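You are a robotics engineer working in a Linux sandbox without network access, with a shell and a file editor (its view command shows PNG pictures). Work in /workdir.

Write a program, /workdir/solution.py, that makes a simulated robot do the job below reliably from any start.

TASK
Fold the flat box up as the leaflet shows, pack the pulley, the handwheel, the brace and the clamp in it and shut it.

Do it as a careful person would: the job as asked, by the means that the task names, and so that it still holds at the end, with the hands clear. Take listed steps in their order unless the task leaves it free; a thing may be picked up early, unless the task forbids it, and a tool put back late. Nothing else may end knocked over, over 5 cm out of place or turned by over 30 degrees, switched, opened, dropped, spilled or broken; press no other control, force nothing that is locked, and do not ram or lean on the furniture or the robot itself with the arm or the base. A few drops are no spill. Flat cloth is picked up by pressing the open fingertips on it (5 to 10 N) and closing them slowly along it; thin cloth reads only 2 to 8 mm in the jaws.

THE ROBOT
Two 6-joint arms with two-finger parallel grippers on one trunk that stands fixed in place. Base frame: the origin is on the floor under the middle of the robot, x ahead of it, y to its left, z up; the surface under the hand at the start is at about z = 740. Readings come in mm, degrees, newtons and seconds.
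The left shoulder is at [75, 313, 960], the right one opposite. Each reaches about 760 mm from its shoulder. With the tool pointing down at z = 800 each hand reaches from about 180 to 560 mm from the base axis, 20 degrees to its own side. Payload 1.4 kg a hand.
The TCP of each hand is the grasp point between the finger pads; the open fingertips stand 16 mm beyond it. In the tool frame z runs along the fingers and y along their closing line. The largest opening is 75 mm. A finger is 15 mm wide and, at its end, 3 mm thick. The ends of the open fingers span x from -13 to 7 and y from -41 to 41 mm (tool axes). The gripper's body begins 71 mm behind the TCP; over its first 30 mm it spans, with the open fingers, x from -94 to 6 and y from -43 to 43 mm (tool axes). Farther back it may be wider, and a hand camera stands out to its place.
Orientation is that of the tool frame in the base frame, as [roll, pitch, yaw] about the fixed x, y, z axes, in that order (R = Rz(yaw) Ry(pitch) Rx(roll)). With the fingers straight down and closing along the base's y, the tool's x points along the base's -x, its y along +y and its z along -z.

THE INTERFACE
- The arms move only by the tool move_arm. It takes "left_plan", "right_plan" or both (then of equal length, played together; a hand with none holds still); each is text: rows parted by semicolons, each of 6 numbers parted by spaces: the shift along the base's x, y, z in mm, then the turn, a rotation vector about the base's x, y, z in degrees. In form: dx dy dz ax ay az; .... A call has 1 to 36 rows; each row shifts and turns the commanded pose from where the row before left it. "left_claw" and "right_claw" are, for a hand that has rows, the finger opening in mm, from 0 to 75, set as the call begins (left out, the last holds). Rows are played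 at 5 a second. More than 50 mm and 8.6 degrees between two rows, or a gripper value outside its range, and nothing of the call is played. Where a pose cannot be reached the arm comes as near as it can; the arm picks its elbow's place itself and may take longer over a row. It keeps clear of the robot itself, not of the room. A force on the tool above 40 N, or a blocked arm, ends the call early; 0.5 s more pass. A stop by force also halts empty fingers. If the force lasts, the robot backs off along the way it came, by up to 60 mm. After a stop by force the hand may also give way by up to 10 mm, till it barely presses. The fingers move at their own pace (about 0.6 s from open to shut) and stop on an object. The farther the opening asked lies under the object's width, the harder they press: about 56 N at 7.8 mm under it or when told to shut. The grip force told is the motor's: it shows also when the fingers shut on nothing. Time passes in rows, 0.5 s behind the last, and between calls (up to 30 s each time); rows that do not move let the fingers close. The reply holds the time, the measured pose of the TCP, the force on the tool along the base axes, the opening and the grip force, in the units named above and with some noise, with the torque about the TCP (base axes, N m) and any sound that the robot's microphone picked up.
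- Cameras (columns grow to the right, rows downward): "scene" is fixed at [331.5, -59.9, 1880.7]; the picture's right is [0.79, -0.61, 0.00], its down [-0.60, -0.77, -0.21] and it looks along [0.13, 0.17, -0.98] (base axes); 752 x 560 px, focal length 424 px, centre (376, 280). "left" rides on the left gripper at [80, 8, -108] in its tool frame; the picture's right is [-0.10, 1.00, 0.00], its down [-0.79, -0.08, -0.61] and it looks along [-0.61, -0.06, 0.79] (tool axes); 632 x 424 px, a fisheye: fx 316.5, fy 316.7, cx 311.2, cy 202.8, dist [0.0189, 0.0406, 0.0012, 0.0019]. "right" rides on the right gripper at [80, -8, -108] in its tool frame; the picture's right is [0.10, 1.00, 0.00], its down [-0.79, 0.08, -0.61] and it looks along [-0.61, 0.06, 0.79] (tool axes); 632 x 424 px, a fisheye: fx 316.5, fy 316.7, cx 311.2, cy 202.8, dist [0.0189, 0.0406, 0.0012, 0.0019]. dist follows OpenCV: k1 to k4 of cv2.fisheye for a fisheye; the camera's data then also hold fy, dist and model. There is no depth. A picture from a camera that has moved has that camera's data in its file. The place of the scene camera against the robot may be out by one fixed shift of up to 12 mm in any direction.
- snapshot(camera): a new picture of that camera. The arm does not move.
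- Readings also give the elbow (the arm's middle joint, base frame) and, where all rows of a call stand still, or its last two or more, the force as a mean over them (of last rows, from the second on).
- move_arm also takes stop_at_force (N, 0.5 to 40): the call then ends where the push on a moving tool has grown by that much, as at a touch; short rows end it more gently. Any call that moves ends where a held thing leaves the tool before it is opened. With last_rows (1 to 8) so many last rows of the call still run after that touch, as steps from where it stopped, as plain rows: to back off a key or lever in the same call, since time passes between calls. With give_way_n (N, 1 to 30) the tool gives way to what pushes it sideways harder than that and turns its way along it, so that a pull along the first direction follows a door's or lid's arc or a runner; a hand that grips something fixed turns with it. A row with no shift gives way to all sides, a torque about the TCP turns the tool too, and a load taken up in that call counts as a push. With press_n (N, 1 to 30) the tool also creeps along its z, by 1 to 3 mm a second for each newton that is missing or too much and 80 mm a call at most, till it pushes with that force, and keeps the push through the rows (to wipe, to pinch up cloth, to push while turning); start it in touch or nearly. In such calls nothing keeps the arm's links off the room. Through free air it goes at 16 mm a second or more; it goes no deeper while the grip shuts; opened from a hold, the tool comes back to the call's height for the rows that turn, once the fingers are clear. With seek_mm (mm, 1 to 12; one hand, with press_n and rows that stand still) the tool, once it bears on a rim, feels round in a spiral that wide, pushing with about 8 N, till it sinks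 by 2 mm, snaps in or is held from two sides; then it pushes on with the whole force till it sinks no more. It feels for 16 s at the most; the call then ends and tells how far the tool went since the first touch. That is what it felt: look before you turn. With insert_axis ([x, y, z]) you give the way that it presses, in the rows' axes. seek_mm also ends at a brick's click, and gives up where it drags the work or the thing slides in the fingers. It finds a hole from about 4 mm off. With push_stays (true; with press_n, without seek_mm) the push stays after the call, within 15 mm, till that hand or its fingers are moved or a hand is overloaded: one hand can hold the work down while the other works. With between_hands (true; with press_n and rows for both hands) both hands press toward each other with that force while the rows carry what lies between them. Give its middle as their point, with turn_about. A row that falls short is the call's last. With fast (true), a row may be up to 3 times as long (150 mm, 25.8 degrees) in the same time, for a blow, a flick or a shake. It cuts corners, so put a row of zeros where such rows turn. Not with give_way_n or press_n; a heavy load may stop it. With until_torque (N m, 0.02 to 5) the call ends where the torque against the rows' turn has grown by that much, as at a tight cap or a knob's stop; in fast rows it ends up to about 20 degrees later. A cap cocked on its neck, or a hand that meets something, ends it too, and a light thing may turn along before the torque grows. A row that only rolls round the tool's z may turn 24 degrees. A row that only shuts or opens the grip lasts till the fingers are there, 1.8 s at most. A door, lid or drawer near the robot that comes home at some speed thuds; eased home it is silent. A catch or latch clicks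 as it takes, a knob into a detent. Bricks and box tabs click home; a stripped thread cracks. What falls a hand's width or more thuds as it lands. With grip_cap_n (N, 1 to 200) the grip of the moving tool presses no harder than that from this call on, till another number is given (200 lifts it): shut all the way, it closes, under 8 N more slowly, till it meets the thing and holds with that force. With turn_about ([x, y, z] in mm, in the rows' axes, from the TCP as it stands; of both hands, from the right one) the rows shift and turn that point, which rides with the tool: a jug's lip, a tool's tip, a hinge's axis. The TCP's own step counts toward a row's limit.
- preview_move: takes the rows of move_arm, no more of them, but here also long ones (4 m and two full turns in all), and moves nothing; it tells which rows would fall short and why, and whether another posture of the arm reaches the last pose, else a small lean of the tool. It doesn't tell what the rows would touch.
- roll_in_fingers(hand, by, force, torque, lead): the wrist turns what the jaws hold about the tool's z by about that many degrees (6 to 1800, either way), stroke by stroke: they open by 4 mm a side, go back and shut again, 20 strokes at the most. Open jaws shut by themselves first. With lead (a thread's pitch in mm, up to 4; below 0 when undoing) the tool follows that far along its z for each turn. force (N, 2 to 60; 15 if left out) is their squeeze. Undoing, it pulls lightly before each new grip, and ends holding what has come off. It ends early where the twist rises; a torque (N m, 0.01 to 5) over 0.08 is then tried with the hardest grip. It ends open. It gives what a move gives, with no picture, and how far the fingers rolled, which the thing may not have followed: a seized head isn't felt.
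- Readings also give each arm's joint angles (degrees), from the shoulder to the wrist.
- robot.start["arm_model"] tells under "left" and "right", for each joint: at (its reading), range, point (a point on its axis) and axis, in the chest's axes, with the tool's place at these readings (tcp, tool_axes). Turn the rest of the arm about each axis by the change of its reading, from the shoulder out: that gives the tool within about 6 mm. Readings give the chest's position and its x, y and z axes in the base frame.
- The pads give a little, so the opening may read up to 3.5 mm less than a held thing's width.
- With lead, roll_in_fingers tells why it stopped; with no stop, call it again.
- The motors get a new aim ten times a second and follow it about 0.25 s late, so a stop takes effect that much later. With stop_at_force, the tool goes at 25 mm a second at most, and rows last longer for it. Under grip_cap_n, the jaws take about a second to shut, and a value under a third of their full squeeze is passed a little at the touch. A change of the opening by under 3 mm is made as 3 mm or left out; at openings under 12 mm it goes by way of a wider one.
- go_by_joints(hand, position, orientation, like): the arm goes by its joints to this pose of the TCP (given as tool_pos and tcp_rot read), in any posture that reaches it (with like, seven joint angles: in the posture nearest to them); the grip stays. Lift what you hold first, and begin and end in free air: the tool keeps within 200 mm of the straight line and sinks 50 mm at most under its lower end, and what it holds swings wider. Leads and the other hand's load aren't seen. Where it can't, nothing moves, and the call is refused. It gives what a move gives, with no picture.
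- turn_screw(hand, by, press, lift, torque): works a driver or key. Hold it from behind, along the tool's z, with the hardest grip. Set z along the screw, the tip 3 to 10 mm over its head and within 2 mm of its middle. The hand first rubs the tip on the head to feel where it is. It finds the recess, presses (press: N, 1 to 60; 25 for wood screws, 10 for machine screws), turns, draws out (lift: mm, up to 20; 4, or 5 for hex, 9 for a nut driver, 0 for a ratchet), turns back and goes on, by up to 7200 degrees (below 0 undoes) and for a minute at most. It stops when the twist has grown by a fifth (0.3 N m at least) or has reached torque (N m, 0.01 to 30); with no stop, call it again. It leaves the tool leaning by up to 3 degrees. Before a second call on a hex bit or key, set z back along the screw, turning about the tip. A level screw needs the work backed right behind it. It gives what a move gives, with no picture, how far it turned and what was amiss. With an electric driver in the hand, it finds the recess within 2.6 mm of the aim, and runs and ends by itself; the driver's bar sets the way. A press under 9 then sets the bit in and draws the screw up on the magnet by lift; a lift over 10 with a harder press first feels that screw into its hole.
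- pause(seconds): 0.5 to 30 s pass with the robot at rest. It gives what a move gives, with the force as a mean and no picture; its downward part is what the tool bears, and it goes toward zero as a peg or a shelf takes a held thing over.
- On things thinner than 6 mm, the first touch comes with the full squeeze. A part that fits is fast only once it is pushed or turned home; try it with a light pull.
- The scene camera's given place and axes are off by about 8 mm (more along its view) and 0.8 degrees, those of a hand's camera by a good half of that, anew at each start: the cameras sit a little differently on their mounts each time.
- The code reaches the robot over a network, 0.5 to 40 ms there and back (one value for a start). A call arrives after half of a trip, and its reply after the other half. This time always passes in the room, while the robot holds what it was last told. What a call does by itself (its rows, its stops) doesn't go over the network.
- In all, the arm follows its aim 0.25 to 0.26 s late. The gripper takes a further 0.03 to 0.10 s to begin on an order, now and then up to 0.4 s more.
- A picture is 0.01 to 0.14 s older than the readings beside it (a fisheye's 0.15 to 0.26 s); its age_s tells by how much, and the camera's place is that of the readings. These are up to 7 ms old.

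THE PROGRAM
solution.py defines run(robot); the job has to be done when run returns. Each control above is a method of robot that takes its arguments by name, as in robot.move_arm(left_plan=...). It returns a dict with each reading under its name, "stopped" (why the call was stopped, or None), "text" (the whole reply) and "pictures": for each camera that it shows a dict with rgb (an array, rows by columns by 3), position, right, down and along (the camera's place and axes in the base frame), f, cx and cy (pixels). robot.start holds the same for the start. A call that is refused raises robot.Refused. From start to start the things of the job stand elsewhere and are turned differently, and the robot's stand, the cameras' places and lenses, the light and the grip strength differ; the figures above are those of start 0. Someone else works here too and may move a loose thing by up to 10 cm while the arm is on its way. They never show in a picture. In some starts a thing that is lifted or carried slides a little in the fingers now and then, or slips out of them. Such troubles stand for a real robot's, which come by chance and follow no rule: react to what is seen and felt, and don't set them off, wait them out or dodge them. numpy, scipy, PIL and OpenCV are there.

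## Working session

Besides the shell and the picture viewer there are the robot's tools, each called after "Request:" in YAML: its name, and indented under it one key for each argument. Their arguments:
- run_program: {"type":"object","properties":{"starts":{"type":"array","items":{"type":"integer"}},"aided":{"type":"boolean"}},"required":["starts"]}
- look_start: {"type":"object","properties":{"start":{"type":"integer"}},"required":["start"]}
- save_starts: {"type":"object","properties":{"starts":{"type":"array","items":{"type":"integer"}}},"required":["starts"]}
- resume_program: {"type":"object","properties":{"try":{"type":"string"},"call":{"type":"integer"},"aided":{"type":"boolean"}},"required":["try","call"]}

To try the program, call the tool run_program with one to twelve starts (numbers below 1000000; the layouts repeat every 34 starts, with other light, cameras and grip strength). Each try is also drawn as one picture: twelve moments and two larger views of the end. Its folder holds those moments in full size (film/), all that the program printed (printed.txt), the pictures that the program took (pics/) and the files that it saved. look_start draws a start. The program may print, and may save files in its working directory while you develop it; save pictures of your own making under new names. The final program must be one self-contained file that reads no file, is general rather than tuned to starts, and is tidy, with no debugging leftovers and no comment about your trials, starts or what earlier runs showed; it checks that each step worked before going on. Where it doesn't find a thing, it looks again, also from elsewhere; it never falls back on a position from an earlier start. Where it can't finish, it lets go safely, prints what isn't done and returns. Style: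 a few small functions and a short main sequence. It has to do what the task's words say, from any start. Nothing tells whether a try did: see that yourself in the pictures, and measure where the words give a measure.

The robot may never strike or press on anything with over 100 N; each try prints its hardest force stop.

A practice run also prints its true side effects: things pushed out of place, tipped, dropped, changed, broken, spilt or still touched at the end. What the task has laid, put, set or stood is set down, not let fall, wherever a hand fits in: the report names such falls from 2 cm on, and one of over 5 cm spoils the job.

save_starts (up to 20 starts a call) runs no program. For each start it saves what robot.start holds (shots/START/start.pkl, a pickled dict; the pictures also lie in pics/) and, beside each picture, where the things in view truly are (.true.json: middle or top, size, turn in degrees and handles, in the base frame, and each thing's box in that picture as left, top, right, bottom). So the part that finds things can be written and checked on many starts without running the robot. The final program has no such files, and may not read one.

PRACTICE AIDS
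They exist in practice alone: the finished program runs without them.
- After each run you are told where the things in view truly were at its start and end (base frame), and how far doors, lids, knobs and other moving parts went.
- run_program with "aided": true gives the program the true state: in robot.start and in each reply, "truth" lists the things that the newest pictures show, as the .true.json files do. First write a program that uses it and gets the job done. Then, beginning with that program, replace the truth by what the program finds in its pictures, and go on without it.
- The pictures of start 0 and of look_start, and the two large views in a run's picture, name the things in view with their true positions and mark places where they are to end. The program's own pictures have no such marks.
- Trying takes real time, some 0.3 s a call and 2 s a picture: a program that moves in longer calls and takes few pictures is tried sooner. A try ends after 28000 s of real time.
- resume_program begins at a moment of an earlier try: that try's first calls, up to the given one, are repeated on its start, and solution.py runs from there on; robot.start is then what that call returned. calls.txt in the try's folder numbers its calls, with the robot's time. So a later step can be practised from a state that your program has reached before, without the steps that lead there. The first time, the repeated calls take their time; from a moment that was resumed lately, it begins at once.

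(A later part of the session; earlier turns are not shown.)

Request:
run_program:
  starts: [358,324,222,392,315,341,363,364,365,366,367,368]
  aided: true

```text
start 358: the program ran to its end; ended at 1266 s after 537 calls; force stops 0; side effects: none; picture: runs/122_start358/film.png
truly, at the start (base frame, mm): flat box middle [517.0, -354.0, 741.0], turned -161.0 degrees; pulley middle [380.0, 63.0, 753.0], turned -113.0 degrees; flat box inside top [517.0, -355.0, 743.0], turned -161.0 degrees; handwheel middle [350.0, -8.0, 753.0], turned -103.0 degrees; brace middle [452.0, 33.0, 753.0], turned -121.0 degrees; clamp middle [422.0, -39.0, 753.0], turned -88.0 degrees; flat box right front ear middle [366.0, -290.0, 741.0], turned to -0.0 degrees (shut 90.0, open 0.0); flat box right side middle [403.0, -394.0, 741.0], turned to 0.0 degrees (shut 90.0, open 0.0); flat box front wall middle [480.0, -252.0, 741.0], turned to -0.0 degrees (shut 90.0, open 0.0); flat box wall top middle [471.0, -226.0, 741.0], turned to -0.0 degrees (shut 90.0, open 0.0); flat box inner wall middle [462.0, -201.0, 741.0], turned to -0.0 degrees (shut 90.0, open 0.0); flat box right back ear middle [439.0, -495.0, 741.0], turned to 0.0 degrees (shut 90.0, open 0.0); flat box back wall middle [553.0, -456.0, 741.0], turned to -0.0 degrees (shut 90.0, open 0.0); flat box left front ear middle [594.0, -210.0, 741.0], turned to -0.0 degrees (shut 90.0, open 0.0); flat box left side middle [630.0, -314.0, 741.0], turned to 0.0 degrees (shut 90.0, open 0.0); flat box right lid wing middle [484.0, -593.0, 741.0], turned to 0.0 degrees (shut 90.0, open 0.0)
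truly, at the end (base frame, mm): flat box middle [360.0, -198.0, 741.0], turned 179.0 degrees; flat box inside top [360.0, -200.0, 743.0], turned 179.0 degrees; brace middle [317.0, -180.0, 752.0], turned -180.0 degrees; clamp middle [404.0, -174.0, 752.0], turned -69.0 degrees; flat box right back ear middle [290.0, -278.0, 766.0], turned to 89.4 degrees (shut 90.0, open 0.0); flat box back wall middle [359.0, -283.0, 766.0], turned to 87.5 degrees (shut 90.0, open 0.0); flat box right lid wing middle [268.0, -202.0, 768.0], turned to 88.8 degrees (shut 90.0, open 0.0); flat box right side middle [263.0, -197.0, 766.0], turned to 89.7 degrees (shut 90.0, open 0.0); flat box lid middle [360.0, -205.0, 786.0], turned to 94.9 degrees (shut 90.0, open 0.0); flat box left side middle [457.0, -199.0, 766.0], turned to 89.7 degrees (shut 90.0, open 0.0); flat box wall top middle [361.0, -117.0, 790.0], turned to 90.5 degrees (shut 90.0, open 0.0); flat box lid flap middle [361.0, -125.0, 763.0], turned to 84.8 degrees (shut 90.0, open 0.0); flat box inner wall middle [361.0, -121.0, 766.0], turned to 88.6 degrees (shut 90.0, open 0.0); fan carrier middle [636.0, 439.0, 764.0], turned 0.0 degrees; flat box front wall middle [361.0, -114.0, 766.0], turned to 89.4 degrees (shut 90.0, open 0.0); folded teal t-shirt middle [461.0, -841.0, 771.0], turned -89.0 degrees
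truly, parts that move: flat box right front ear turns from 90 (shut) to 0 (open) degrees: -0 at the start, -1.9 to 145.4 on the way, 89.6 at the end; flat box right side turns from 90 (shut) to 0 (open) degrees: 0 at the start, 0 to 135.3 on the way, 89.7 at the end; flat box front wall turns from 90 (shut) to 0 (open) degrees: -0 at the start, -1.5 to 90.7 on the way, 89.4 at the end; flat box wall top turns from 90 (shut) to 0 (open) degrees: -0 at the start, -0.3 to 97.7 on the way, 90.5 at the end; flat box inner wall turns from 90 (shut) to 0 (open) degrees: -0 at the start, -0 to 109.9 on the way, 88.6 at the end; flat box right back ear turns from 90 (shut) to 0 (open) degrees: 0 at the start, -1.9 to 153.5 on the way, 89.4 at the end; flat box back wall turns from 90 (shut) to 0 (open) degrees: -0 at the start, -1.3 to 90.5 on the way, 87.5 at the end; flat box left front ear turns from 90 (shut) to 0 (open) degrees: -0 at the start, -5 to 145.3 on the way, 89.6 at the end

start 324: the program ran to its end; ended at 865 s after 318 calls; force stops 0; side effects: none; picture: runs/122_start324/film.png
truly, at the start (base frame, mm): flat box middle [517.0, -354.0, 741.0], turned -161.0 degrees; pulley middle [380.0, 63.0, 753.0], turned -113.0 degrees; flat box inside top [517.0, -355.0, 743.0], turned -161.0 degrees; handwheel middle [350.0, -8.0, 753.0], turned -103.0 degrees; brace middle [452.0, 33.0, 753.0], turned -121.0 degrees; clamp middle [422.0, -39.0, 753.0], turned -88.0 degrees; flat box right front ear middle [366.0, -290.0, 741.0], turned to -0.0 degrees (shut 90.0, open 0.0); flat box inner wall middle [462.0, -201.0, 741.0], turned to -0.0 degrees (shut 90.0, open 0.0); flat box wall top middle [471.0, -226.0, 741.0], turned to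 -0.0 degrees (shut 90.0, open 0.0); flat box front wall middle [480.0, -252.0, 741.0], turned to -0.0 degrees (shut 90.0, open 0.0); order tray middle [401.0, 12.0, 745.0], turned -113.0 degrees; flat box right side middle [403.0, -394.0, 741.0], turned to 0.0 degrees (shut 90.0, open 0.0); fan carrier middle [636.0, 439.0, 764.0], turned 0.0 degrees; flat box left front ear middle [594.0, -210.0, 741.0], turned to -0.0 degrees (shut 90.0, open 0.0)
truly, at the end (base frame, mm): flat box middle [367.0, -212.0, 742.0], turned 179.0 degrees; pulley middle [380.0, 63.0, 753.0], turned -113.0 degrees; flat box inside top [367.0, -214.0, 743.0], turned 179.0 degrees; handwheel middle [350.0, -8.0, 753.0], turned -103.0 degrees; brace middle [452.0, 33.0, 753.0], turned -121.0 degrees; clamp middle [422.0, -39.0, 753.0], turned -88.0 degrees; flat box right lid wing middle [251.0, -424.0, 742.0], turned to 0.1 degrees (shut 90.0, open 0.0); flat box lid flap middle [359.0, -522.0, 742.0], turned to 0.0 degrees (shut 90.0, open 0.0); flat box lid middle [362.0, -423.0, 741.0], turned to 0.0 degrees (shut 90.0, open 0.0); flat box right back ear middle [291.0, -292.0, 770.0], turned to 88.2 degrees (shut 90.0, open 0.0); flat box back wall middle [364.0, -320.0, 742.0], turned to -0.0 degrees (shut 90.0, open 0.0); flat box left lid wing middle [472.0, -429.0, 742.0], turned to 0.2 degrees (shut 90.0, open 0.0); flat box left back ear middle [440.0, -295.0, 770.0], turned to 89.8 degrees (shut 90.0, open 0.0); flat box right side middle [267.0, -210.0, 765.0], turned to 80.1 degrees (shut 90.0, open 0.0); flat box left side middle [468.0, -215.0, 765.0], turned to 79.0 degrees (shut 90.0, open 0.0); flat box right front ear middle [298.0, -128.0, 770.0], turned to 86.5 degrees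 (shut 90.0, open 0.0)
truly, parts that move: flat box right front ear turns from 90 (shut) to 0 (open) degrees: -0 at the start, -1 to 145.4 on the way, 86.5 at the end; flat box inner wall turns from 90 (shut) to 0 (open) degrees: -0 at the start, -0.7 to 5.1 on the way, -0.7 at the end; flat box wall top turns from 90 (shut) to 0 (open) degrees: -0 at the start, -1.1 to 6.1 on the way, -1.1 at the end; flat box front wall turns from 90 (shut) to 0 (open) degrees: -0 at the start, -0 to 90 on the way, 39.9 at the end; flat box right side turns from 90 (shut) to 0 (open) degrees: 0 at the start, 0 to 134.7 on the way, 80.1 at the end; flat box left front ear turns from 90 (shut) to 0 (open) degrees: -0 at the start, -0.8 to 145 on the way, 85.9 at the end; flat box right back ear turns from 90 (shut) to 0 (open) degrees: 0 at the start, -1 to 153.8 on the way, 88.2 at the end; flat box right lid wing turns from 90 (shut) to 0 (open) degrees: 0 at the start, 0 to 0.1 on the way, 0.1 at the end
roll front: the box is not as expected
roll front: the box is not as expected
roll front: the box is not as expected
roll front: the box is not as expected
roll front: the box is not as expected

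start 222: the program ran to its end; ended at 909 s after 362 calls; force stops 0; side effects: none; picture: runs/122_start222/film.png
truly, at the start (base frame, mm): flat box middle [517.0, -354.0, 741.0], turned -161.0 degrees; pulley middle [380.0, 63.0, 753.0], turned -113.0 degrees; flat box inside top [517.0, -355.0, 743.0], turned -161.0 degrees; handwheel middle [350.0, -8.0, 753.0], turned -103.0 degrees; brace middle [452.0, 33.0, 753.0], turned -121.0 degrees; clamp middle [422.0, -39.0, 753.0], turned -88.0 degrees; flat box right front ear middle [366.0, -290.0, 741.0], turned to -0.0 degrees (shut 90.0, open 0.0); order tray middle [401.0, 12.0, 745.0], turned -113.0 degrees; flat box inner wall middle [462.0, -201.0, 741.0], turned to -0.0 degrees (shut 90.0, open 0.0); flat box wall top middle [471.0, -226.0, 741.0], turned to -0.0 degrees (shut 90.0, open 0.0); flat box front wall middle [480.0, -252.0, 741.0], turned to -0.0 degrees (shut 90.0, open 0.0); flat box right side middle [403.0, -394.0, 741.0], turned to 0.0 degrees (shut 90.0, open 0.0); flat box left front ear middle [594.0, -210.0, 741.0], turned to -0.0 degrees (shut 90.0, open 0.0); flat box right back ear middle [439.0, -495.0, 741.0], turned to 0.0 degrees (shut 90.0, open 0.0)
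truly, at the end (base frame, mm): flat box middle [365.0, -191.0, 741.0], turned 179.0 degrees; pulley middle [380.0, 63.0, 753.0], turned -113.0 degrees; flat box inside top [365.0, -192.0, 743.0], turned 179.0 degrees; handwheel middle [350.0, -8.0, 753.0], turned -103.0 degrees; brace middle [452.0, 33.0, 753.0], turned -121.0 degrees; clamp middle [422.0, -39.0, 753.0], turned -88.0 degrees; flat box lid flap middle [361.0, -428.0, 906.0], turned to -8.0 degrees (shut 90.0, open 0.0); flat box right lid wing middle [252.0, -363.0, 835.0], turned to 0.1 degrees (shut 90.0, open 0.0); flat box lid middle [362.0, -362.0, 833.0], turned to 9.3 degrees (shut 90.0, open 0.0); flat box left lid wing middle [473.0, -366.0, 835.0], turned to 0.2 degrees (shut 90.0, open 0.0); flat box right back ear middle [294.0, -270.0, 766.0], turned to 91.2 degrees (shut 90.0, open 0.0); flat box back wall middle [363.0, -293.0, 757.0], turned to 40.4 degrees (shut 90.0, open 0.0); flat box left back ear middle [433.0, -272.0, 766.0], turned to 90.5 degrees (shut 90.0, open 0.0); flat box right side middle [268.0, -189.0, 766.0], turned to 89.8 degrees (shut 90.0, open 0.0); flat box left side middle [462.0, -192.0, 766.0], turned to 89.4 degrees (shut 90.0, open 0.0); flat box right front ear middle [299.0, -109.0, 766.0], turned to 89.6 degrees (shut 90.0, open 0.0)
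truly, parts that move: flat box right front ear turns from 90 (shut) to 0 (open) degrees: -0 at the start, -4.7 to 145.1 on the way, 89.6 at the end; flat box inner wall turns from 90 (shut) to 0 (open) degrees: -0 at the start, -0 to 108.6 on the way, 88.8 at the end; flat box wall top turns from 90 (shut) to 0 (open) degrees: -0 at the start, -0.2 to 97.7 on the way, 90.3 at the end; flat box front wall turns from 90 (shut) to 0 (open) degrees: -0 at the start, -1 to 90.7 on the way, 89.4 at the end; flat box right side turns from 90 (shut) to 0 (open) degrees: 0 at the start, 0 to 136.8 on the way, 89.8 at the end; flat box left front ear turns from 90 (shut) to 0 (open) degrees: -0 at the start, -4.9 to 146 on the way, 89.6 at the end; flat box right back ear turns from 90 (shut) to 0 (open) degrees: 0 at the start, -4.7 to 154 on the way, 91.2 at the end; flat box right lid wing turns from 90 (shut) to 0 (open) degrees: 0 at the start, 0 to 0.1 on the way, 0.1 at the end
fold wing far wing: the wall is not in the fingers
fold wing far wing: the wall is not in the fingers
fold wing far wing: the wall is not in the fingers
fold wing far wing: the wall is not in the fingers
fold wing far wing: the wall is not in the fingers

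start 392: the program ran to its end; ended at 907 s after 356 calls; force stops 0; side effects: none; picture: runs/122_start392/film.png
truly, at the start (base frame, mm): flat box middle [517.0, -354.0, 741.0], turned -161.0 degrees; pulley middle [380.0, 63.0, 753.0], turned -113.0 degrees; flat box inside top [517.0, -355.0, 743.0], turned -161.0 degrees; handwheel middle [350.0, -8.0, 753.0], turned -103.0 degrees; brace middle [452.0, 33.0, 753.0], turned -121.0 degrees; clamp middle [422.0, -39.0, 753.0], turned -88.0 degrees; flat box right front ear middle [366.0, -290.0, 741.0], turned to -0.0 degrees (shut 90.0, open 0.0); flat box inner wall middle [462.0, -201.0, 741.0], turned to -0.0 degrees (shut 90.0, open 0.0); flat box wall top middle [471.0, -226.0, 741.0], turned to -0.0 degrees (shut 90.0, open 0.0); flat box front wall middle [480.0, -252.0, 741.0], turned to -0.0 degrees (shut 90.0, open 0.0); flat box right side middle [403.0, -394.0, 741.0], turned to 0.0 degrees (shut 90.0, open 0.0); order tray middle [401.0, 12.0, 745.0], turned -113.0 degrees; fan carrier middle [636.0, 439.0, 764.0], turned 0.0 degrees; flat box left front ear middle [594.0, -210.0, 741.0], turned to -0.0 degrees (shut 90.0, open 0.0); flat box right back ear middle [439.0, -495.0, 741.0], turned to 0.0 degrees (shut 90.0, open 0.0)
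truly, at the end (base frame, mm): flat box middle [366.0, -187.0, 741.0], turned 177.0 degrees; pulley middle [380.0, 63.0, 753.0], turned -113.0 degrees; flat box inside top [366.0, -189.0, 743.0], turned 177.0 degrees; handwheel middle [350.0, -8.0, 753.0], turned -103.0 degrees; brace middle [452.0, 33.0, 753.0], turned -121.0 degrees; clamp middle [422.0, -39.0, 753.0], turned -88.0 degrees; flat box lid flap middle [353.0, -423.0, 906.0], turned to -14.0 degrees (shut 90.0, open 0.0); flat box right lid wing middle [246.0, -354.0, 836.0], turned to 0.2 degrees (shut 90.0, open 0.0); flat box lid middle [357.0, -358.0, 834.0], turned to 9.8 degrees (shut 90.0, open 0.0); flat box left lid wing middle [467.0, -365.0, 836.0], turned to 0.2 degrees (shut 90.0, open 0.0); flat box right back ear middle [292.0, -263.0, 766.0], turned to 91.0 degrees (shut 90.0, open 0.0); flat box back wall middle [360.0, -289.0, 757.0], turned to 40.7 degrees (shut 90.0, open 0.0); flat box left back ear middle [431.0, -271.0, 766.0], turned to 90.0 degrees (shut 90.0, open 0.0); flat box right side middle [269.0, -182.0, 766.0], turned to 89.9 degrees (shut 90.0, open 0.0); flat box left side middle [463.0, -192.0, 766.0], turned to 89.3 degrees (shut 90.0, open 0.0); fan carrier middle [636.0, 439.0, 764.0], turned 0.0 degrees
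truly, parts that move: flat box right front ear turns from 90 (shut) to 0 (open) degrees: -0 at the start, -1.2 to 145.3 on the way, 89.6 at the end; flat box inner wall turns from 90 (shut) to 0 (open) degrees: -0 at the start, -0 to 109.6 on the way, 90.1 at the end; flat box wall top turns from 90 (shut) to 0 (open) degrees: -0 at the start, -0.3 to 97.5 on the way, 89.1 at the end; flat box front wall turns from 90 (shut) to 0 (open) degrees: -0 at the start, -0.3 to 90.7 on the way, 89.4 at the end; flat box right side turns from 90 (shut) to 0 (open) degrees: 0 at the start, 0 to 134.8 on the way, 89.9 at the end; flat box left front ear turns from 90 (shut) to 0 (open) degrees: -0 at the start, -5 to 145.3 on the way, 89.6 at the end; flat box right back ear turns from 90 (shut) to 0 (open) degrees: 0 at the start, -1.2 to 153.5 on the way, 91 at the end; flat box right lid wing turns from 90 (shut) to 0 (open) degrees: 0 at the start, 0 to 0.2 on the way, 0.2 at the end
fold wing far wing: the wall is not in the fingers
fold wing far wing: the wall is not in the fingers
fold wing far wing: the wall is not in the fingers
fold wing far wing: the wall is not in the fingers
fold wing far wing: the wall is not in the fingers

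start 315: the program ran to its end; ended at 1188 s after 497 calls; force stops 0; side effects: none; picture: runs/122_start315/film.png
truly, at the start (base frame, mm): flat box middle [413.0, -262.0, 741.0], turned -170.0 degrees; pulley middle [440.0, -6.0, 753.0], turned 12.0 degrees; flat box inside top [413.0, -264.0, 743.0], turned -170.0 degrees; handwheel middle [517.0, 11.0, 753.0], turned 22.0 degrees; brace middle [424.0, 70.0, 753.0], turned 4.0 degrees; clamp middle [500.0, 87.0, 753.0], turned 37.0 degrees; flat box right front ear middle [276.0, -174.0, 741.0], turned to -0.0 degrees (shut 90.0, open 0.0); flat box right side middle [294.0, -283.0, 741.0], turned to 0.0 degrees (shut 90.0, open 0.0); flat box front wall middle [395.0, -156.0, 741.0], turned to -0.0 degrees (shut 90.0, open 0.0); flat box wall top middle [390.0, -129.0, 741.0], turned to -0.0 degrees (shut 90.0, open 0.0); order tray middle [470.0, 41.0, 745.0], turned 12.0 degrees; flat box inner wall middle [386.0, -102.0, 741.0], turned to 0.0 degrees (shut 90.0, open 0.0); flat box right back ear middle [312.0, -389.0, 741.0], turned to 0.0 degrees (shut 90.0, open 0.0); flat box back wall middle [431.0, -369.0, 741.0], turned to -0.0 degrees (shut 90.0, open 0.0); flat box left front ear middle [513.0, -134.0, 741.0], turned to -0.0 degrees (shut 90.0, open 0.0); flat box left side middle [532.0, -242.0, 741.0], turned to 0.0 degrees (shut 90.0, open 0.0)
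truly, at the end (base frame, mm): flat box middle [360.0, -171.0, 741.0], turned 179.0 degrees; pulley middle [404.0, -201.0, 752.0], turned -36.0 degrees; flat box inside top [360.0, -173.0, 743.0], turned 179.0 degrees; handwheel middle [319.0, -202.0, 752.0], turned -32.0 degrees; brace middle [318.0, -153.0, 752.0], turned -90.0 degrees; clamp middle [404.0, -147.0, 752.0], turned -96.0 degrees; flat box right back ear middle [289.0, -251.0, 766.0], turned to 89.4 degrees (shut 90.0, open 0.0); flat box back wall middle [359.0, -256.0, 766.0], turned to 87.7 degrees (shut 90.0, open 0.0); fan carrier middle [536.0, 439.0, 764.0], turned 0.0 degrees; flat box right lid wing middle [268.0, -174.0, 768.0], turned to 89.7 degrees (shut 90.0, open 0.0); flat box right side middle [264.0, -169.0, 766.0], turned to 89.6 degrees (shut 90.0, open 0.0); flat box lid middle [360.0, -178.0, 786.0], turned to 94.7 degrees (shut 90.0, open 0.0); folded teal t-shirt middle [361.0, -841.0, 771.0], turned -89.0 degrees; folded teal t-shirt middle [369.0, -837.0, 750.0], turned -91.0 degrees; flat box left side middle [457.0, -173.0, 766.0], turned to 89.6 degrees (shut 90.0, open 0.0)
truly, parts that move: flat box right front ear turns from 90 (shut) to 0 (open) degrees: -0 at the start, -2.5 to 145.3 on the way, 89.6 at the end; flat box right side turns from 90 (shut) to 0 (open) degrees: 0 at the start, 0 to 135.6 on the way, 89.6 at the end; flat box front wall turns from 90 (shut) to 0 (open) degrees: -0 at the start, -0 to 90.7 on the way, 89.4 at the end; flat box wall top turns from 90 (shut) to 0 (open) degrees: -0 at the start, -0.2 to 97.4 on the way, 90.2 at the end; flat box inner wall turns from 90 (shut) to 0 (open) degrees: 0 at the start, 0 to 107.4 on the way,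 89 at the end; flat box right back ear turns from 90 (shut) to 0 (open) degrees: 0 at the start, -2.4 to 153.8 on the way, 89.4 at the end; flat box back wall turns from 90 (shut) to 0 (open) degrees: -0 at the start, -1.3 to 90.5 on the way, 87.7 at the end; flat box left front ear turns from 90 (shut) to 0 (open) degrees: -0 at the start, -5.6 to 145.8 on the way, 89.6 at the end

start 341: the program ran to its end; ended at 1248 s after 517 calls; force stops 0; side effects: none; picture: runs/122_start341/film.png
truly, at the start (base frame, mm): flat box middle [436.0, -255.0, 741.0], turned -149.0 degrees; pulley middle [416.0, 106.0, 753.0], turned -110.0 degrees; flat box inside top [437.0, -256.0, 743.0], turned -149.0 degrees; handwheel middle [389.0, 33.0, 753.0], turned -100.0 degrees; brace middle [489.0, 79.0, 753.0], turned -118.0 degrees; clamp middle [462.0, 6.0, 753.0], turned -85.0 degrees; flat box front wall middle [381.0, -162.0, 741.0], turned to -0.0 degrees (shut 90.0, open 0.0); flat box wall top middle [367.0, -138.0, 741.0], turned to -0.0 degrees (shut 90.0, open 0.0); flat box right front ear middle [276.0, -222.0, 741.0], turned to -0.0 degrees (shut 90.0, open 0.0); flat box inner wall middle [353.0, -115.0, 741.0], turned to 0.0 degrees (shut 90.0, open 0.0); flat box right side middle [333.0, -317.0, 741.0], turned to 0.0 degrees (shut 90.0, open 0.0); flat box left front ear middle [483.0, -99.0, 741.0], turned to -0.0 degrees (shut 90.0, open 0.0); flat box left side middle [540.0, -193.0, 741.0], turned to 0.0 degrees (shut 90.0, open 0.0); flat box back wall middle [492.0, -348.0, 741.0], turned to -0.0 degrees (shut 90.0, open 0.0); flat box right back ear middle [388.0, -409.0, 741.0], turned to 0.0 degrees (shut 90.0, open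 0.0); flat box left back ear middle [595.0, -286.0, 741.0], turned to 0.0 degrees (shut 90.0, open 0.0)
truly, at the end (base frame, mm): flat box middle [360.0, -161.0, 741.0], turned 179.0 degrees; flat box inside top [360.0, -163.0, 743.0], turned 179.0 degrees; brace middle [316.0, -146.0, 752.0], turned -179.0 degrees; clamp middle [401.0, -136.0, 752.0], turned -90.0 degrees; flat box right back ear middle [289.0, -241.0, 766.0], turned to 89.5 degrees (shut 90.0, open 0.0); flat box back wall middle [359.0, -246.0, 766.0], turned to 88.2 degrees (shut 90.0, open 0.0); flat box right lid wing middle [268.0, -164.0, 768.0], turned to 89.5 degrees (shut 90.0, open 0.0); flat box lid middle [360.0, -167.0, 786.0], turned to 94.2 degrees (shut 90.0, open 0.0); flat box right side middle [263.0, -160.0, 766.0], turned to 89.6 degrees (shut 90.0, open 0.0); fan carrier middle [636.0, 439.0, 764.0], turned 0.0 degrees; flat box left side middle [457.0, -162.0, 766.0], turned to 89.6 degrees (shut 90.0, open 0.0); folded teal t-shirt middle [461.0, -841.0, 771.0], turned -89.0 degrees; folded teal t-shirt middle [469.0, -837.0, 750.0], turned -91.0 degrees
truly, parts that move: flat box front wall turns from 90 (shut) to 0 (open) degrees: -0 at the start, -0.4 to 90.7 on the way, 89.4 at the end; flat box wall top turns from 90 (shut) to 0 (open) degrees: -0 at the start, -0.3 to 97.5 on the way, 90.6 at the end; flat box right front ear turns from 90 (shut) to 0 (open) degrees: -0 at the start, -3 to 145.3 on the way, 89.6 at the end; flat box inner wall turns from 90 (shut) to 0 (open) degrees: 0 at the start, 0 to 108.9 on the way, 88.5 at the end; flat box right side turns from 90 (shut) to 0 (open) degrees: 0 at the start, 0 to 135.9 on the way, 89.6 at the end;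 flat box left front ear turns from 90 (shut) to 0 (open) degrees: -0 at the start, -4.9 to 145.7 on the way, 89.6 at the end; flat box left side turns from 90 (shut) to 0 (open) degrees: 0 at the start, 0 to 136.9 on the way, 89.6 at the end; flat box back wall turns from 90 (shut) to 0 (open) degrees: -0 at the start, -0.8 to 90.5 on the way, 88.2 at the end

start 363: the program ran to its end; ended at 1186 s after 506 calls; force stops 0; side effects: none; picture: runs/122_start363/film.png
truly, at the start (base frame, mm): flat box middle [378.0, -112.0, 741.0], turned -142.0 degrees; pulley middle [351.0, 199.0, 753.0], turned 13.0 degrees; flat box inside top [379.0, -114.0, 743.0], turned -142.0 degrees; handwheel middle [427.0, 216.0, 753.0], turned 23.0 degrees; brace middle [334.0, 275.0, 753.0], turned 5.0 degrees; clamp middle [410.0, 293.0, 753.0], turned 38.0 degrees; flat box wall top middle [294.0, -6.0, 741.0], turned to -0.0 degrees (shut 90.0, open 0.0); order tray middle [380.0, 246.0, 745.0], turned 13.0 degrees; flat box front wall middle [311.0, -28.0, 741.0], turned to -0.0 degrees (shut 90.0, open 0.0); flat box inner wall middle [277.0, 15.0, 741.0], turned to -0.0 degrees (shut 90.0, open 0.0); flat box right front ear middle [215.0, -101.0, 741.0], turned to -0.0 degrees (shut 90.0, open 0.0); flat box left front ear middle [404.0, 49.0, 741.0], turned to -0.0 degrees (shut 90.0, open 0.0); flat box right side middle [283.0, -187.0, 741.0], turned to 0.0 degrees (shut 90.0, open 0.0); flat box left side middle [473.0, -37.0, 741.0], turned to 0.0 degrees (shut 90.0, open 0.0); flat box back wall middle [445.0, -197.0, 741.0], turned to -0.0 degrees (shut 90.0, open 0.0); flat box right back ear middle [350.0, -272.0, 741.0], turned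 to 0.0 degrees (shut 90.0, open 0.0)
truly, at the end (base frame, mm): flat box middle [367.0, -72.0, 741.0], turned 180.0 degrees; pulley middle [412.0, -106.0, 752.0], turned -65.0 degrees; flat box inside top [367.0, -74.0, 743.0], turned 180.0 degrees; handwheel middle [325.0, -103.0, 752.0], turned -30.0 degrees; brace middle [323.0, -55.0, 752.0], turned -91.0 degrees; clamp middle [409.0, -45.0, 752.0], turned -92.0 degrees; folded teal t-shirt middle [360.0, -647.0, 771.0], turned -91.0 degrees; folded teal t-shirt middle [369.0, -645.0, 750.0], turned -94.0 degrees; order tray middle [380.0, 246.0, 745.0], turned 13.0 degrees; fan carrier middle [536.0, 639.0, 764.0], turned 0.0 degrees; flat box right back ear middle [297.0, -153.0, 766.0], turned to 89.5 degrees (shut 90.0, open 0.0); flat box back wall middle [367.0, -158.0, 766.0], turned to 87.5 degrees (shut 90.0, open 0.0)
truly, parts that move: flat box wall top turns from 90 (shut) to 0 (open) degrees: -0 at the start, -0.2 to 96.5 on the way, 90.3 at the end; flat box front wall turns from 90 (shut) to 0 (open) degrees: -0 at the start, -1.3 to 90.7 on the way, 89.4 at the end; flat box inner wall turns from 90 (shut) to 0 (open) degrees: -0 at the start, -0 to 111.7 on the way, 88.9 at the end; flat box right front ear turns from 90 (shut) to 0 (open) degrees: -0 at the start, -11.5 to 145.1 on the way, 89.6 at the end; flat box left front ear turns from 90 (shut) to 0 (open) degrees: -0 at the start, -5.2 to 145.5 on the way, 89.6 at the end; flat box right side turns from 90 (shut) to 0 (open) degrees: 0 at the start, 0 to 140 on the way, 89.6 at the end; flat box left side turns from 90 (shut) to 0 (open) degrees: 0 at the start, 0 to 137 on the way, 89.6 at the end; flat box back wall turns from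 90 (shut) to 0 (open) degrees: -0 at the start, -1 to 90.5 on the way, 87.5 at the end

start 364: the program ran to its end; ended at 1224 s after 521 calls; force stops 0; side effects: none; picture: runs/122_start364/film.png
truly, at the start (base frame, mm): flat box middle [478.0, -169.0, 741.0], turned 160.0 degrees; pulley middle [633.0, 215.0, 753.0], turned -179.0 degrees; flat box inside top [478.0, -171.0, 743.0], turned 160.0 degrees; handwheel middle [555.0, 213.0, 753.0], turned -169.0 degrees; brace middle [634.0, 137.0, 753.0], turned 173.0 degrees; clamp middle [556.0, 135.0, 753.0], turned -154.0 degrees; flat box right side middle [365.0, -127.0, 741.0], turned to 0.0 degrees (shut 90.0, open 0.0); flat box right back ear middle [328.0, -228.0, 741.0], turned to 0.0 degrees (shut 90.0, open 0.0); flat box right front ear middle [404.0, -24.0, 741.0], turned to -0.0 degrees (shut 90.0, open 0.0); order tray middle [595.0, 175.0, 745.0], turned -179.0 degrees; flat box right lid wing middle [300.0, -332.0, 741.0], turned to 0.0 degrees (shut 90.0, open 0.0); flat box inner wall middle [535.0, -17.0, 741.0], turned to -0.0 degrees (shut 90.0, open 0.0); flat box back wall middle [440.0, -271.0, 741.0], turned to -0.0 degrees (shut 90.0, open 0.0); flat box wall top middle [526.0, -42.0, 741.0], turned to -0.0 degrees (shut 90.0, open 0.0); flat box front wall middle [516.0, -68.0, 741.0], turned to -0.0 degrees (shut 90.0, open 0.0); flat box lid middle [404.0, -367.0, 741.0], turned to -0.0 degrees (shut 90.0, open 0.0)
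truly, at the end (base frame, mm): flat box middle [394.0, -73.0, 741.0], turned 179.0 degrees; pulley middle [435.0, -107.0, 752.0], turned 157.0 degrees; flat box inside top [394.0, -75.0, 743.0], turned 179.0 degrees; handwheel middle [355.0, -106.0, 752.0], turned 89.0 degrees; brace middle [349.0, -58.0, 752.0], turned 177.0 degrees; clamp middle [439.0, -44.0, 752.0], turned 88.0 degrees; flat box right back ear middle [323.0, -153.0, 766.0], turned to 89.6 degrees (shut 90.0, open 0.0); flat box back wall middle [392.0, -158.0, 766.0], turned to 87.5 degrees (shut 90.0, open 0.0); folded teal t-shirt middle [511.0, -791.0, 771.0], turned -89.0 degrees; folded teal t-shirt middle [519.0, -787.0, 750.0], turned -91.0 degrees
truly, parts that move: flat box right side turns from 90 (shut) to 0 (open) degrees: 0 at the start, 0 to 136.9 on the way, 89.7 at the end; flat box right back ear turns from 90 (shut) to 0 (open) degrees: 0 at the start, -5 to 153.6 on the way, 89.6 at the end; flat box right front ear turns from 90 (shut) to 0 (open) degrees: -0 at the start, -5 to 145.8 on the way, 89.6 at the end; flat box right lid wing turns from 90 (shut) to 0 (open) degrees: 0 at the start, -0.2 to 151.1 on the way, 89.5 at the end; flat box inner wall turns from 90 (shut) to 0 (open) degrees: -0 at the start, -0 to 105.6 on the way, 90.3 at the end; flat box back wall turns from 90 (shut) to 0 (open) degrees: -0 at the start, -0.8 to 90.5 on the way, 87.5 at the end; flat box wall top turns from 90 (shut) to 0 (open) degrees: -0 at the start, -0.3 to 96.7 on the way, 88.9 at the end; flat box front wall turns from 90 (shut) to 0 (open) degrees: -0 at the start, -0.4 to 90.7 on the way, 89.4 at the end
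pack pulley: the pulley is not in the fingers

start 365: the program ran to its end; ended at 1255 s after 542 calls; force stops 0; side effects: none; picture: runs/122_start365/film.png
truly, at the start (base frame, mm): flat box middle [354.0, -128.0, 741.0], turned -143.0 degrees; pulley middle [525.0, 358.0, 753.0], turned 149.0 degrees; flat box inside top [356.0, -130.0, 743.0], turned -143.0 degrees; handwheel middle [458.0, 398.0, 753.0], turned 159.0 degrees; brace middle [484.0, 291.0, 753.0], turned 141.0 degrees; clamp middle [418.0, 332.0, 753.0], turned 174.0 degrees; flat box inner wall middle [256.0, 1.0, 741.0], turned to -0.0 degrees (shut 90.0, open 0.0); flat box wall top middle [272.0, -21.0, 741.0], turned to -0.0 degrees (shut 90.0, open 0.0); flat box front wall middle [289.0, -43.0, 741.0], turned to -0.0 degrees (shut 90.0, open 0.0); flat box left front ear middle [383.0, 32.0, 741.0], turned to -0.0 degrees (shut 90.0, open 0.0); flat box right front ear middle [192.0, -115.0, 741.0], turned to -0.0 degrees (shut 90.0, open 0.0); flat box left side middle [450.0, -55.0, 741.0], turned to 0.0 degrees (shut 90.0, open 0.0); flat box right side middle [259.0, -202.0, 741.0], turned to 0.0 degrees (shut 90.0, open 0.0); flat box back wall middle [420.0, -214.0, 741.0], turned to -0.0 degrees (shut 90.0, open 0.0); flat box left back ear middle [516.0, -141.0, 741.0], turned to 0.0 degrees (shut 90.0, open 0.0); flat box right back ear middle [324.0, -287.0, 741.0], turned to 0.0 degrees (shut 90.0, open 0.0)
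truly, at the end (base frame, mm): flat box middle [359.0, -68.0, 741.0], turned 178.0 degrees; pulley middle [402.0, -97.0, 752.0], turned 55.0 degrees; flat box inside top [359.0, -70.0, 743.0], turned 178.0 degrees; handwheel middle [319.0, -96.0, 752.0], turned 25.0 degrees; brace middle [316.0, -31.0, 752.0], turned 90.0 degrees; clamp middle [401.0, -38.0, 752.0], turned 88.0 degrees; folded teal t-shirt middle [410.0, -650.0, 771.0], turned -89.0 degrees; folded teal t-shirt middle [419.0, -646.0, 750.0], turned -91.0 degrees; order tray middle [471.0, 345.0, 745.0], turned 149.0 degrees; fan carrier middle [586.0, 639.0, 764.0], turned 0.0 degrees; flat box right back ear middle [286.0, -147.0, 766.0], turned to 89.5 degrees (shut 90.0, open 0.0); flat box back wall middle [356.0, -153.0, 766.0], turned to 87.5 degrees (shut 90.0, open 0.0)
truly, parts that move: flat box inner wall turns from 90 (shut) to 0 (open) degrees: -0 at the start, -0 to 107.2 on the way, 89.1 at the end; flat box wall top turns from 90 (shut) to 0 (open) degrees: -0 at the start, -0.3 to 96.8 on the way, 90.1 at the end; flat box front wall turns from 90 (shut) to 0 (open) degrees: -0 at the start, -0.4 to 90.7 on the way, 89.4 at the end; flat box left front ear turns from 90 (shut) to 0 (open) degrees: -0 at the start, -3.9 to 144.5 on the way, 89.6 at the end; flat box right front ear turns from 90 (shut) to 0 (open) degrees: -0 at the start, -5.4 to 145.6 on the way, 89.6 at the end; flat box left side turns from 90 (shut) to 0 (open) degrees: 0 at the start, 0 to 136.4 on the way, 89.6 at the end; flat box right side turns from 90 (shut) to 0 (open) degrees: 0 at the start, 0 to 137.2 on the way, 89.6 at the end; flat box back wall turns from 90 (shut) to 0 (open) degrees: -0 at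 the start, -1.3 to 90.5 on the way, 87.5 at the end

start 366: the program ran to its end; ended at 1203 s after 507 calls; force stops 0; side effects: none; picture: runs/122_start366/film.png
truly, at the start (base frame, mm): flat box middle [503.0, -153.0, 742.0], turned -136.0 degrees; pulley middle [486.0, 290.0, 753.0], turned -66.0 degrees; flat box inside top [504.0, -154.0, 744.0], turned -136.0 degrees; handwheel middle [518.0, 219.0, 753.0], turned -56.0 degrees; brace middle [557.0, 323.0, 753.0], turned -74.0 degrees; clamp middle [590.0, 252.0, 753.0], turned -41.0 degrees; flat box right front ear middle [340.0, -156.0, 742.0], turned to 0.0 degrees (shut 90.0, open 0.0); flat box inner wall middle [390.0, -35.0, 742.0], turned to -0.0 degrees (shut 90.0, open 0.0); flat box wall top middle [409.0, -55.0, 742.0], turned to -0.0 degrees (shut 90.0, open 0.0); flat box front wall middle [428.0, -74.0, 742.0], turned to -0.0 degrees (shut 90.0, open 0.0); flat box right side middle [415.0, -236.0, 742.0], turned to 0.0 degrees (shut 90.0, open 0.0); flat box left front ear middle [514.0, 10.0, 743.0], turned to -0.0 degrees (shut 90.0, open 0.0); fan carrier middle [636.0, 589.0, 764.0], turned 0.0 degrees; flat box right back ear middle [490.0, -314.0, 742.0], turned to -0.0 degrees (shut 90.0, open 0.0); flat box left side middle [590.0, -69.0, 743.0], turned to -0.0 degrees (shut 90.0, open 0.0); flat box back wall middle [577.0, -231.0, 742.0], turned to -0.0 degrees (shut 90.0, open 0.0)
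truly, at the end (base frame, mm): flat box middle [364.0, -82.0, 741.0], turned 178.0 degrees; pulley middle [406.0, -113.0, 752.0], turned -160.0 degrees; flat box inside top [364.0, -83.0, 743.0], turned 178.0 degrees; handwheel middle [325.0, -113.0, 752.0], turned -153.0 degrees; brace middle [321.0, -66.0, 752.0], turned -93.0 degrees; clamp middle [408.0, -56.0, 752.0], turned -90.0 degrees; folded teal t-shirt middle [461.0, -691.0, 771.0], turned -89.0 degrees; folded teal t-shirt middle [470.0, -687.0, 750.0], turned -91.0 degrees; flat box right back ear middle [291.0, -160.0, 766.0], turned to 89.7 degrees (shut 90.0, open 0.0); flat box back wall middle [361.0, -167.0, 766.0], turned to 87.5 degrees (shut 90.0, open 0.0); order tray middle [538.0, 271.0, 745.0], turned -66.0 degrees; fan carrier middle [636.0, 589.0, 764.0], turned 0.0 degrees
truly, parts that move: flat box right front ear turns from 90 (shut) to 0 (open) degrees: 0 at the start, -4.4 to 145.2 on the way, 89.6 at the end; flat box inner wall turns from 90 (shut) to 0 (open) degrees: -0 at the start, -0 to 110.5 on the way, 90.3 at the end; flat box wall top turns from 90 (shut) to 0 (open) degrees: -0 at the start, -0.3 to 96.7 on the way, 88.9 at the end; flat box front wall turns from 90 (shut) to 0 (open) degrees: -0 at the start, -0.4 to 90.7 on the way, 89.4 at the end; flat box right side turns from 90 (shut) to 0 (open) degrees: 0 at the start, 0 to 136.6 on the way, 89.6 at the end; flat box left front ear turns from 90 (shut) to 0 (open) degrees: -0 at the start, -0.1 to 145.2 on the way, 89.6 at the end; flat box right back ear turns from 90 (shut) to 0 (open) degrees: -0 at the start, -4.4 to 153.5 on the way, 89.7 at the end; flat box left side turns from 90 (shut) to 0 (open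) degrees: -0 at the start, -0 to 133.3 on the way, 89.6 at the end

start 367: the program ran to its end; ended at 1210 s after 511 calls; force stops 0; side effects: none; picture: runs/122_start367/film.png
truly, at the start (base frame, mm): flat box middle [369.0, -207.0, 741.0], turned 162.0 degrees; pulley middle [520.0, 119.0, 753.0], turned 111.0 degrees; flat box inside top [368.0, -209.0, 743.0], turned 162.0 degrees; handwheel middle [492.0, 192.0, 753.0], turned 121.0 degrees; brace middle [447.0, 91.0, 753.0], turned 103.0 degrees; clamp middle [419.0, 164.0, 753.0], turned 136.0 degrees; flat box front wall middle [401.0, -104.0, 741.0], turned to -0.0 degrees (shut 90.0, open 0.0); flat box wall top middle [410.0, -78.0, 741.0], turned to -0.0 degrees (shut 90.0, open 0.0); flat box right side middle [254.0, -171.0, 741.0], turned to 0.0 degrees (shut 90.0, open 0.0); order tray middle [470.0, 142.0, 745.0], turned 111.0 degrees; flat box right front ear middle [287.0, -66.0, 741.0], turned to -0.0 degrees (shut 90.0, open 0.0); flat box inner wall middle [418.0, -52.0, 741.0], turned to -0.0 degrees (shut 90.0, open 0.0); flat box left side middle [484.0, -244.0, 741.0], turned to 0.0 degrees (shut 90.0, open 0.0); flat box back wall middle [336.0, -311.0, 741.0], turned to -0.0 degrees (shut 90.0, open 0.0); flat box left front ear middle [517.0, -139.0, 741.0], turned to -0.0 degrees (shut 90.0, open 0.0); flat box right back ear middle [221.0, -274.0, 741.0], turned to 0.0 degrees (shut 90.0, open 0.0)
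truly, at the end (base frame, mm): flat box middle [372.0, -83.0, 741.0], turned -180.0 degrees; pulley middle [416.0, -112.0, 752.0], turned 48.0 degrees; flat box inside top [372.0, -85.0, 743.0], turned -180.0 degrees; handwheel middle [331.0, -114.0, 752.0], turned 30.0 degrees; brace middle [329.0, -48.0, 752.0], turned -2.0 degrees; clamp middle [415.0, -60.0, 752.0], turned 91.0 degrees; fan carrier middle [536.0, 489.0, 764.0], turned 0.0 degrees; folded teal t-shirt middle [361.0, -791.0, 771.0], turned -89.0 degrees; folded teal t-shirt middle [369.0, -787.0, 750.0], turned -91.0 degrees; flat box right back ear middle [303.0, -164.0, 766.0], turned to 90.2 degrees (shut 90.0, open 0.0); flat box back wall middle [372.0, -168.0, 766.0], turned to 87.6 degrees (shut 90.0, open 0.0); flat box right lid wing middle [280.0, -89.0, 768.0], turned to 90.0 degrees (shut 90.0, open 0.0); flat box right side middle [275.0, -84.0, 766.0], turned to 89.7 degrees (shut 90.0, open 0.0); flat box lid middle [372.0, -90.0, 786.0], turned to 94.8 degrees (shut 90.0, open 0.0)
truly, parts that move: flat box front wall turns from 90 (shut) to 0 (open) degrees: -0 at the start, -1.4 to 90.7 on the way, 89.4 at the end; flat box wall top turns from 90 (shut) to 0 (open) degrees: -0 at the start, -0.3 to 97 on the way, 89.9 at the end; flat box right side turns from 90 (shut) to 0 (open) degrees: 0 at the start, 0 to 137.1 on the way, 89.7 at the end; flat box right front ear turns from 90 (shut) to 0 (open) degrees: -0 at the start, -5.3 to 145 on the way, 89.6 at the end; flat box inner wall turns from 90 (shut) to 0 (open) degrees: -0 at the start, -0 to 110.5 on the way, 89.2 at the end; flat box left side turns from 90 (shut) to 0 (open) degrees: 0 at the start, 0 to 135.9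 on the way, 89.6 at the end; flat box back wall turns from 90 (shut) to 0 (open) degrees: -0 at the start, -0.7 to 90.5 on the way, 87.6 at the end; flat box left front ear turns from 90 (shut) to 0 (open) degrees: -0 at the start, -2.9 to 145.7 on the way, 89.6 at the end

start 368: the program ran to its end; ended at 1172 s after 504 calls; force stops 0; side effects: none; picture: runs/122_start368/film.png
truly, at the start (base frame, mm): flat box middle [358.0, -179.0, 741.0], turned 148.0 degrees; pulley middle [515.0, 178.0, 753.0], turned 134.0 degrees; flat box inside top [357.0, -181.0, 743.0], turned 148.0 degrees; handwheel middle [461.0, 235.0, 753.0], turned 144.0 degrees; brace middle [459.0, 124.0, 753.0], turned 126.0 degrees; clamp middle [405.0, 181.0, 753.0], turned 159.0 degrees; flat box front wall middle [416.0, -88.0, 741.0], turned to -0.0 degrees (shut 90.0, open 0.0); flat box right side middle [256.0, -115.0, 741.0], turned to 0.0 degrees (shut 90.0, open 0.0); flat box back wall middle [300.0, -271.0, 741.0], turned to -0.0 degrees (shut 90.0, open 0.0); flat box wall top middle [431.0, -65.0, 741.0], turned to -0.0 degrees (shut 90.0, open 0.0); flat box left side middle [460.0, -244.0, 741.0], turned to 0.0 degrees (shut 90.0, open 0.0); flat box inner wall middle [445.0, -42.0, 741.0], turned to -0.0 degrees (shut 90.0, open 0.0); flat box right front ear middle [315.0, -22.0, 741.0], turned to -0.0 degrees (shut 90.0, open 0.0); flat box left front ear middle [519.0, -151.0, 741.0], turned to -0.0 degrees (shut 90.0, open 0.0); flat box right back ear middle [199.0, -206.0, 741.0], turned to 0.0 degrees (shut 90.0, open 0.0); flat box left back ear middle [403.0, -335.0, 741.0], turned to 0.0 degrees (shut 90.0, open 0.0)
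truly, at the end (base frame, mm): flat box middle [364.0, -74.0, 741.0], turned -180.0 degrees; pulley middle [408.0, -100.0, 752.0], turned 56.0 degrees; flat box inside top [364.0, -75.0, 743.0], turned -180.0 degrees; handwheel middle [322.0, -107.0, 752.0], turned 89.0 degrees; brace middle [321.0, -38.0, 752.0], turned 88.0 degrees; clamp middle [406.0, -51.0, 752.0], turned 89.0 degrees; fan carrier middle [586.0, 489.0, 764.0], turned 0.0 degrees; flat box right back ear middle [294.0, -155.0, 766.0], turned to 89.5 degrees (shut 90.0, open 0.0); folded teal t-shirt middle [411.0, -791.0, 771.0], turned -89.0 degrees; folded teal t-shirt middle [419.0, -787.0, 750.0], turned -91.0 degrees; flat box back wall middle [364.0, -159.0, 766.0], turned to 87.5 degrees (shut 90.0, open 0.0); order tray middle [460.0, 180.0, 745.0], turned 134.0 degrees; flat box right lid wing middle [272.0, -78.0, 768.0], turned to 89.8 degrees (shut 90.0, open 0.0)
truly, parts that move: flat box front wall turns from 90 (shut) to 0 (open) degrees: -0 at the start, -1.1 to 90.7 on the way, 89.4 at the end; flat box right side turns from 90 (shut) to 0 (open) degrees: 0 at the start, 0 to 136.6 on the way, 89.6 at the end; flat box back wall turns from 90 (shut) to 0 (open) degrees: -0 at the start, -1 to 90.5 on the way, 87.5 at the end; flat box wall top turns from 90 (shut) to 0 (open) degrees: -0 at the start, -0.2 to 96.9 on the way, 89.8 at the end; flat box left side turns from 90 (shut) to 0 (open) degrees: 0 at the start, 0 to 136.4 on the way, 89.6 at the end; flat box inner wall turns from 90 (shut) to 0 (open) degrees: -0 at the start, -0 to 111.1 on the way, 89.4 at the end; flat box right front ear turns from 90 (shut) to 0 (open) degrees: -0 at the start, -4.4 to 145.3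 on the way, 89.6 at the end; flat box left front ear turns from 90 (shut) to 0 (open) degrees: -0 at the start, -3.9 to 145.4 on the way, 89.6 at the end
```

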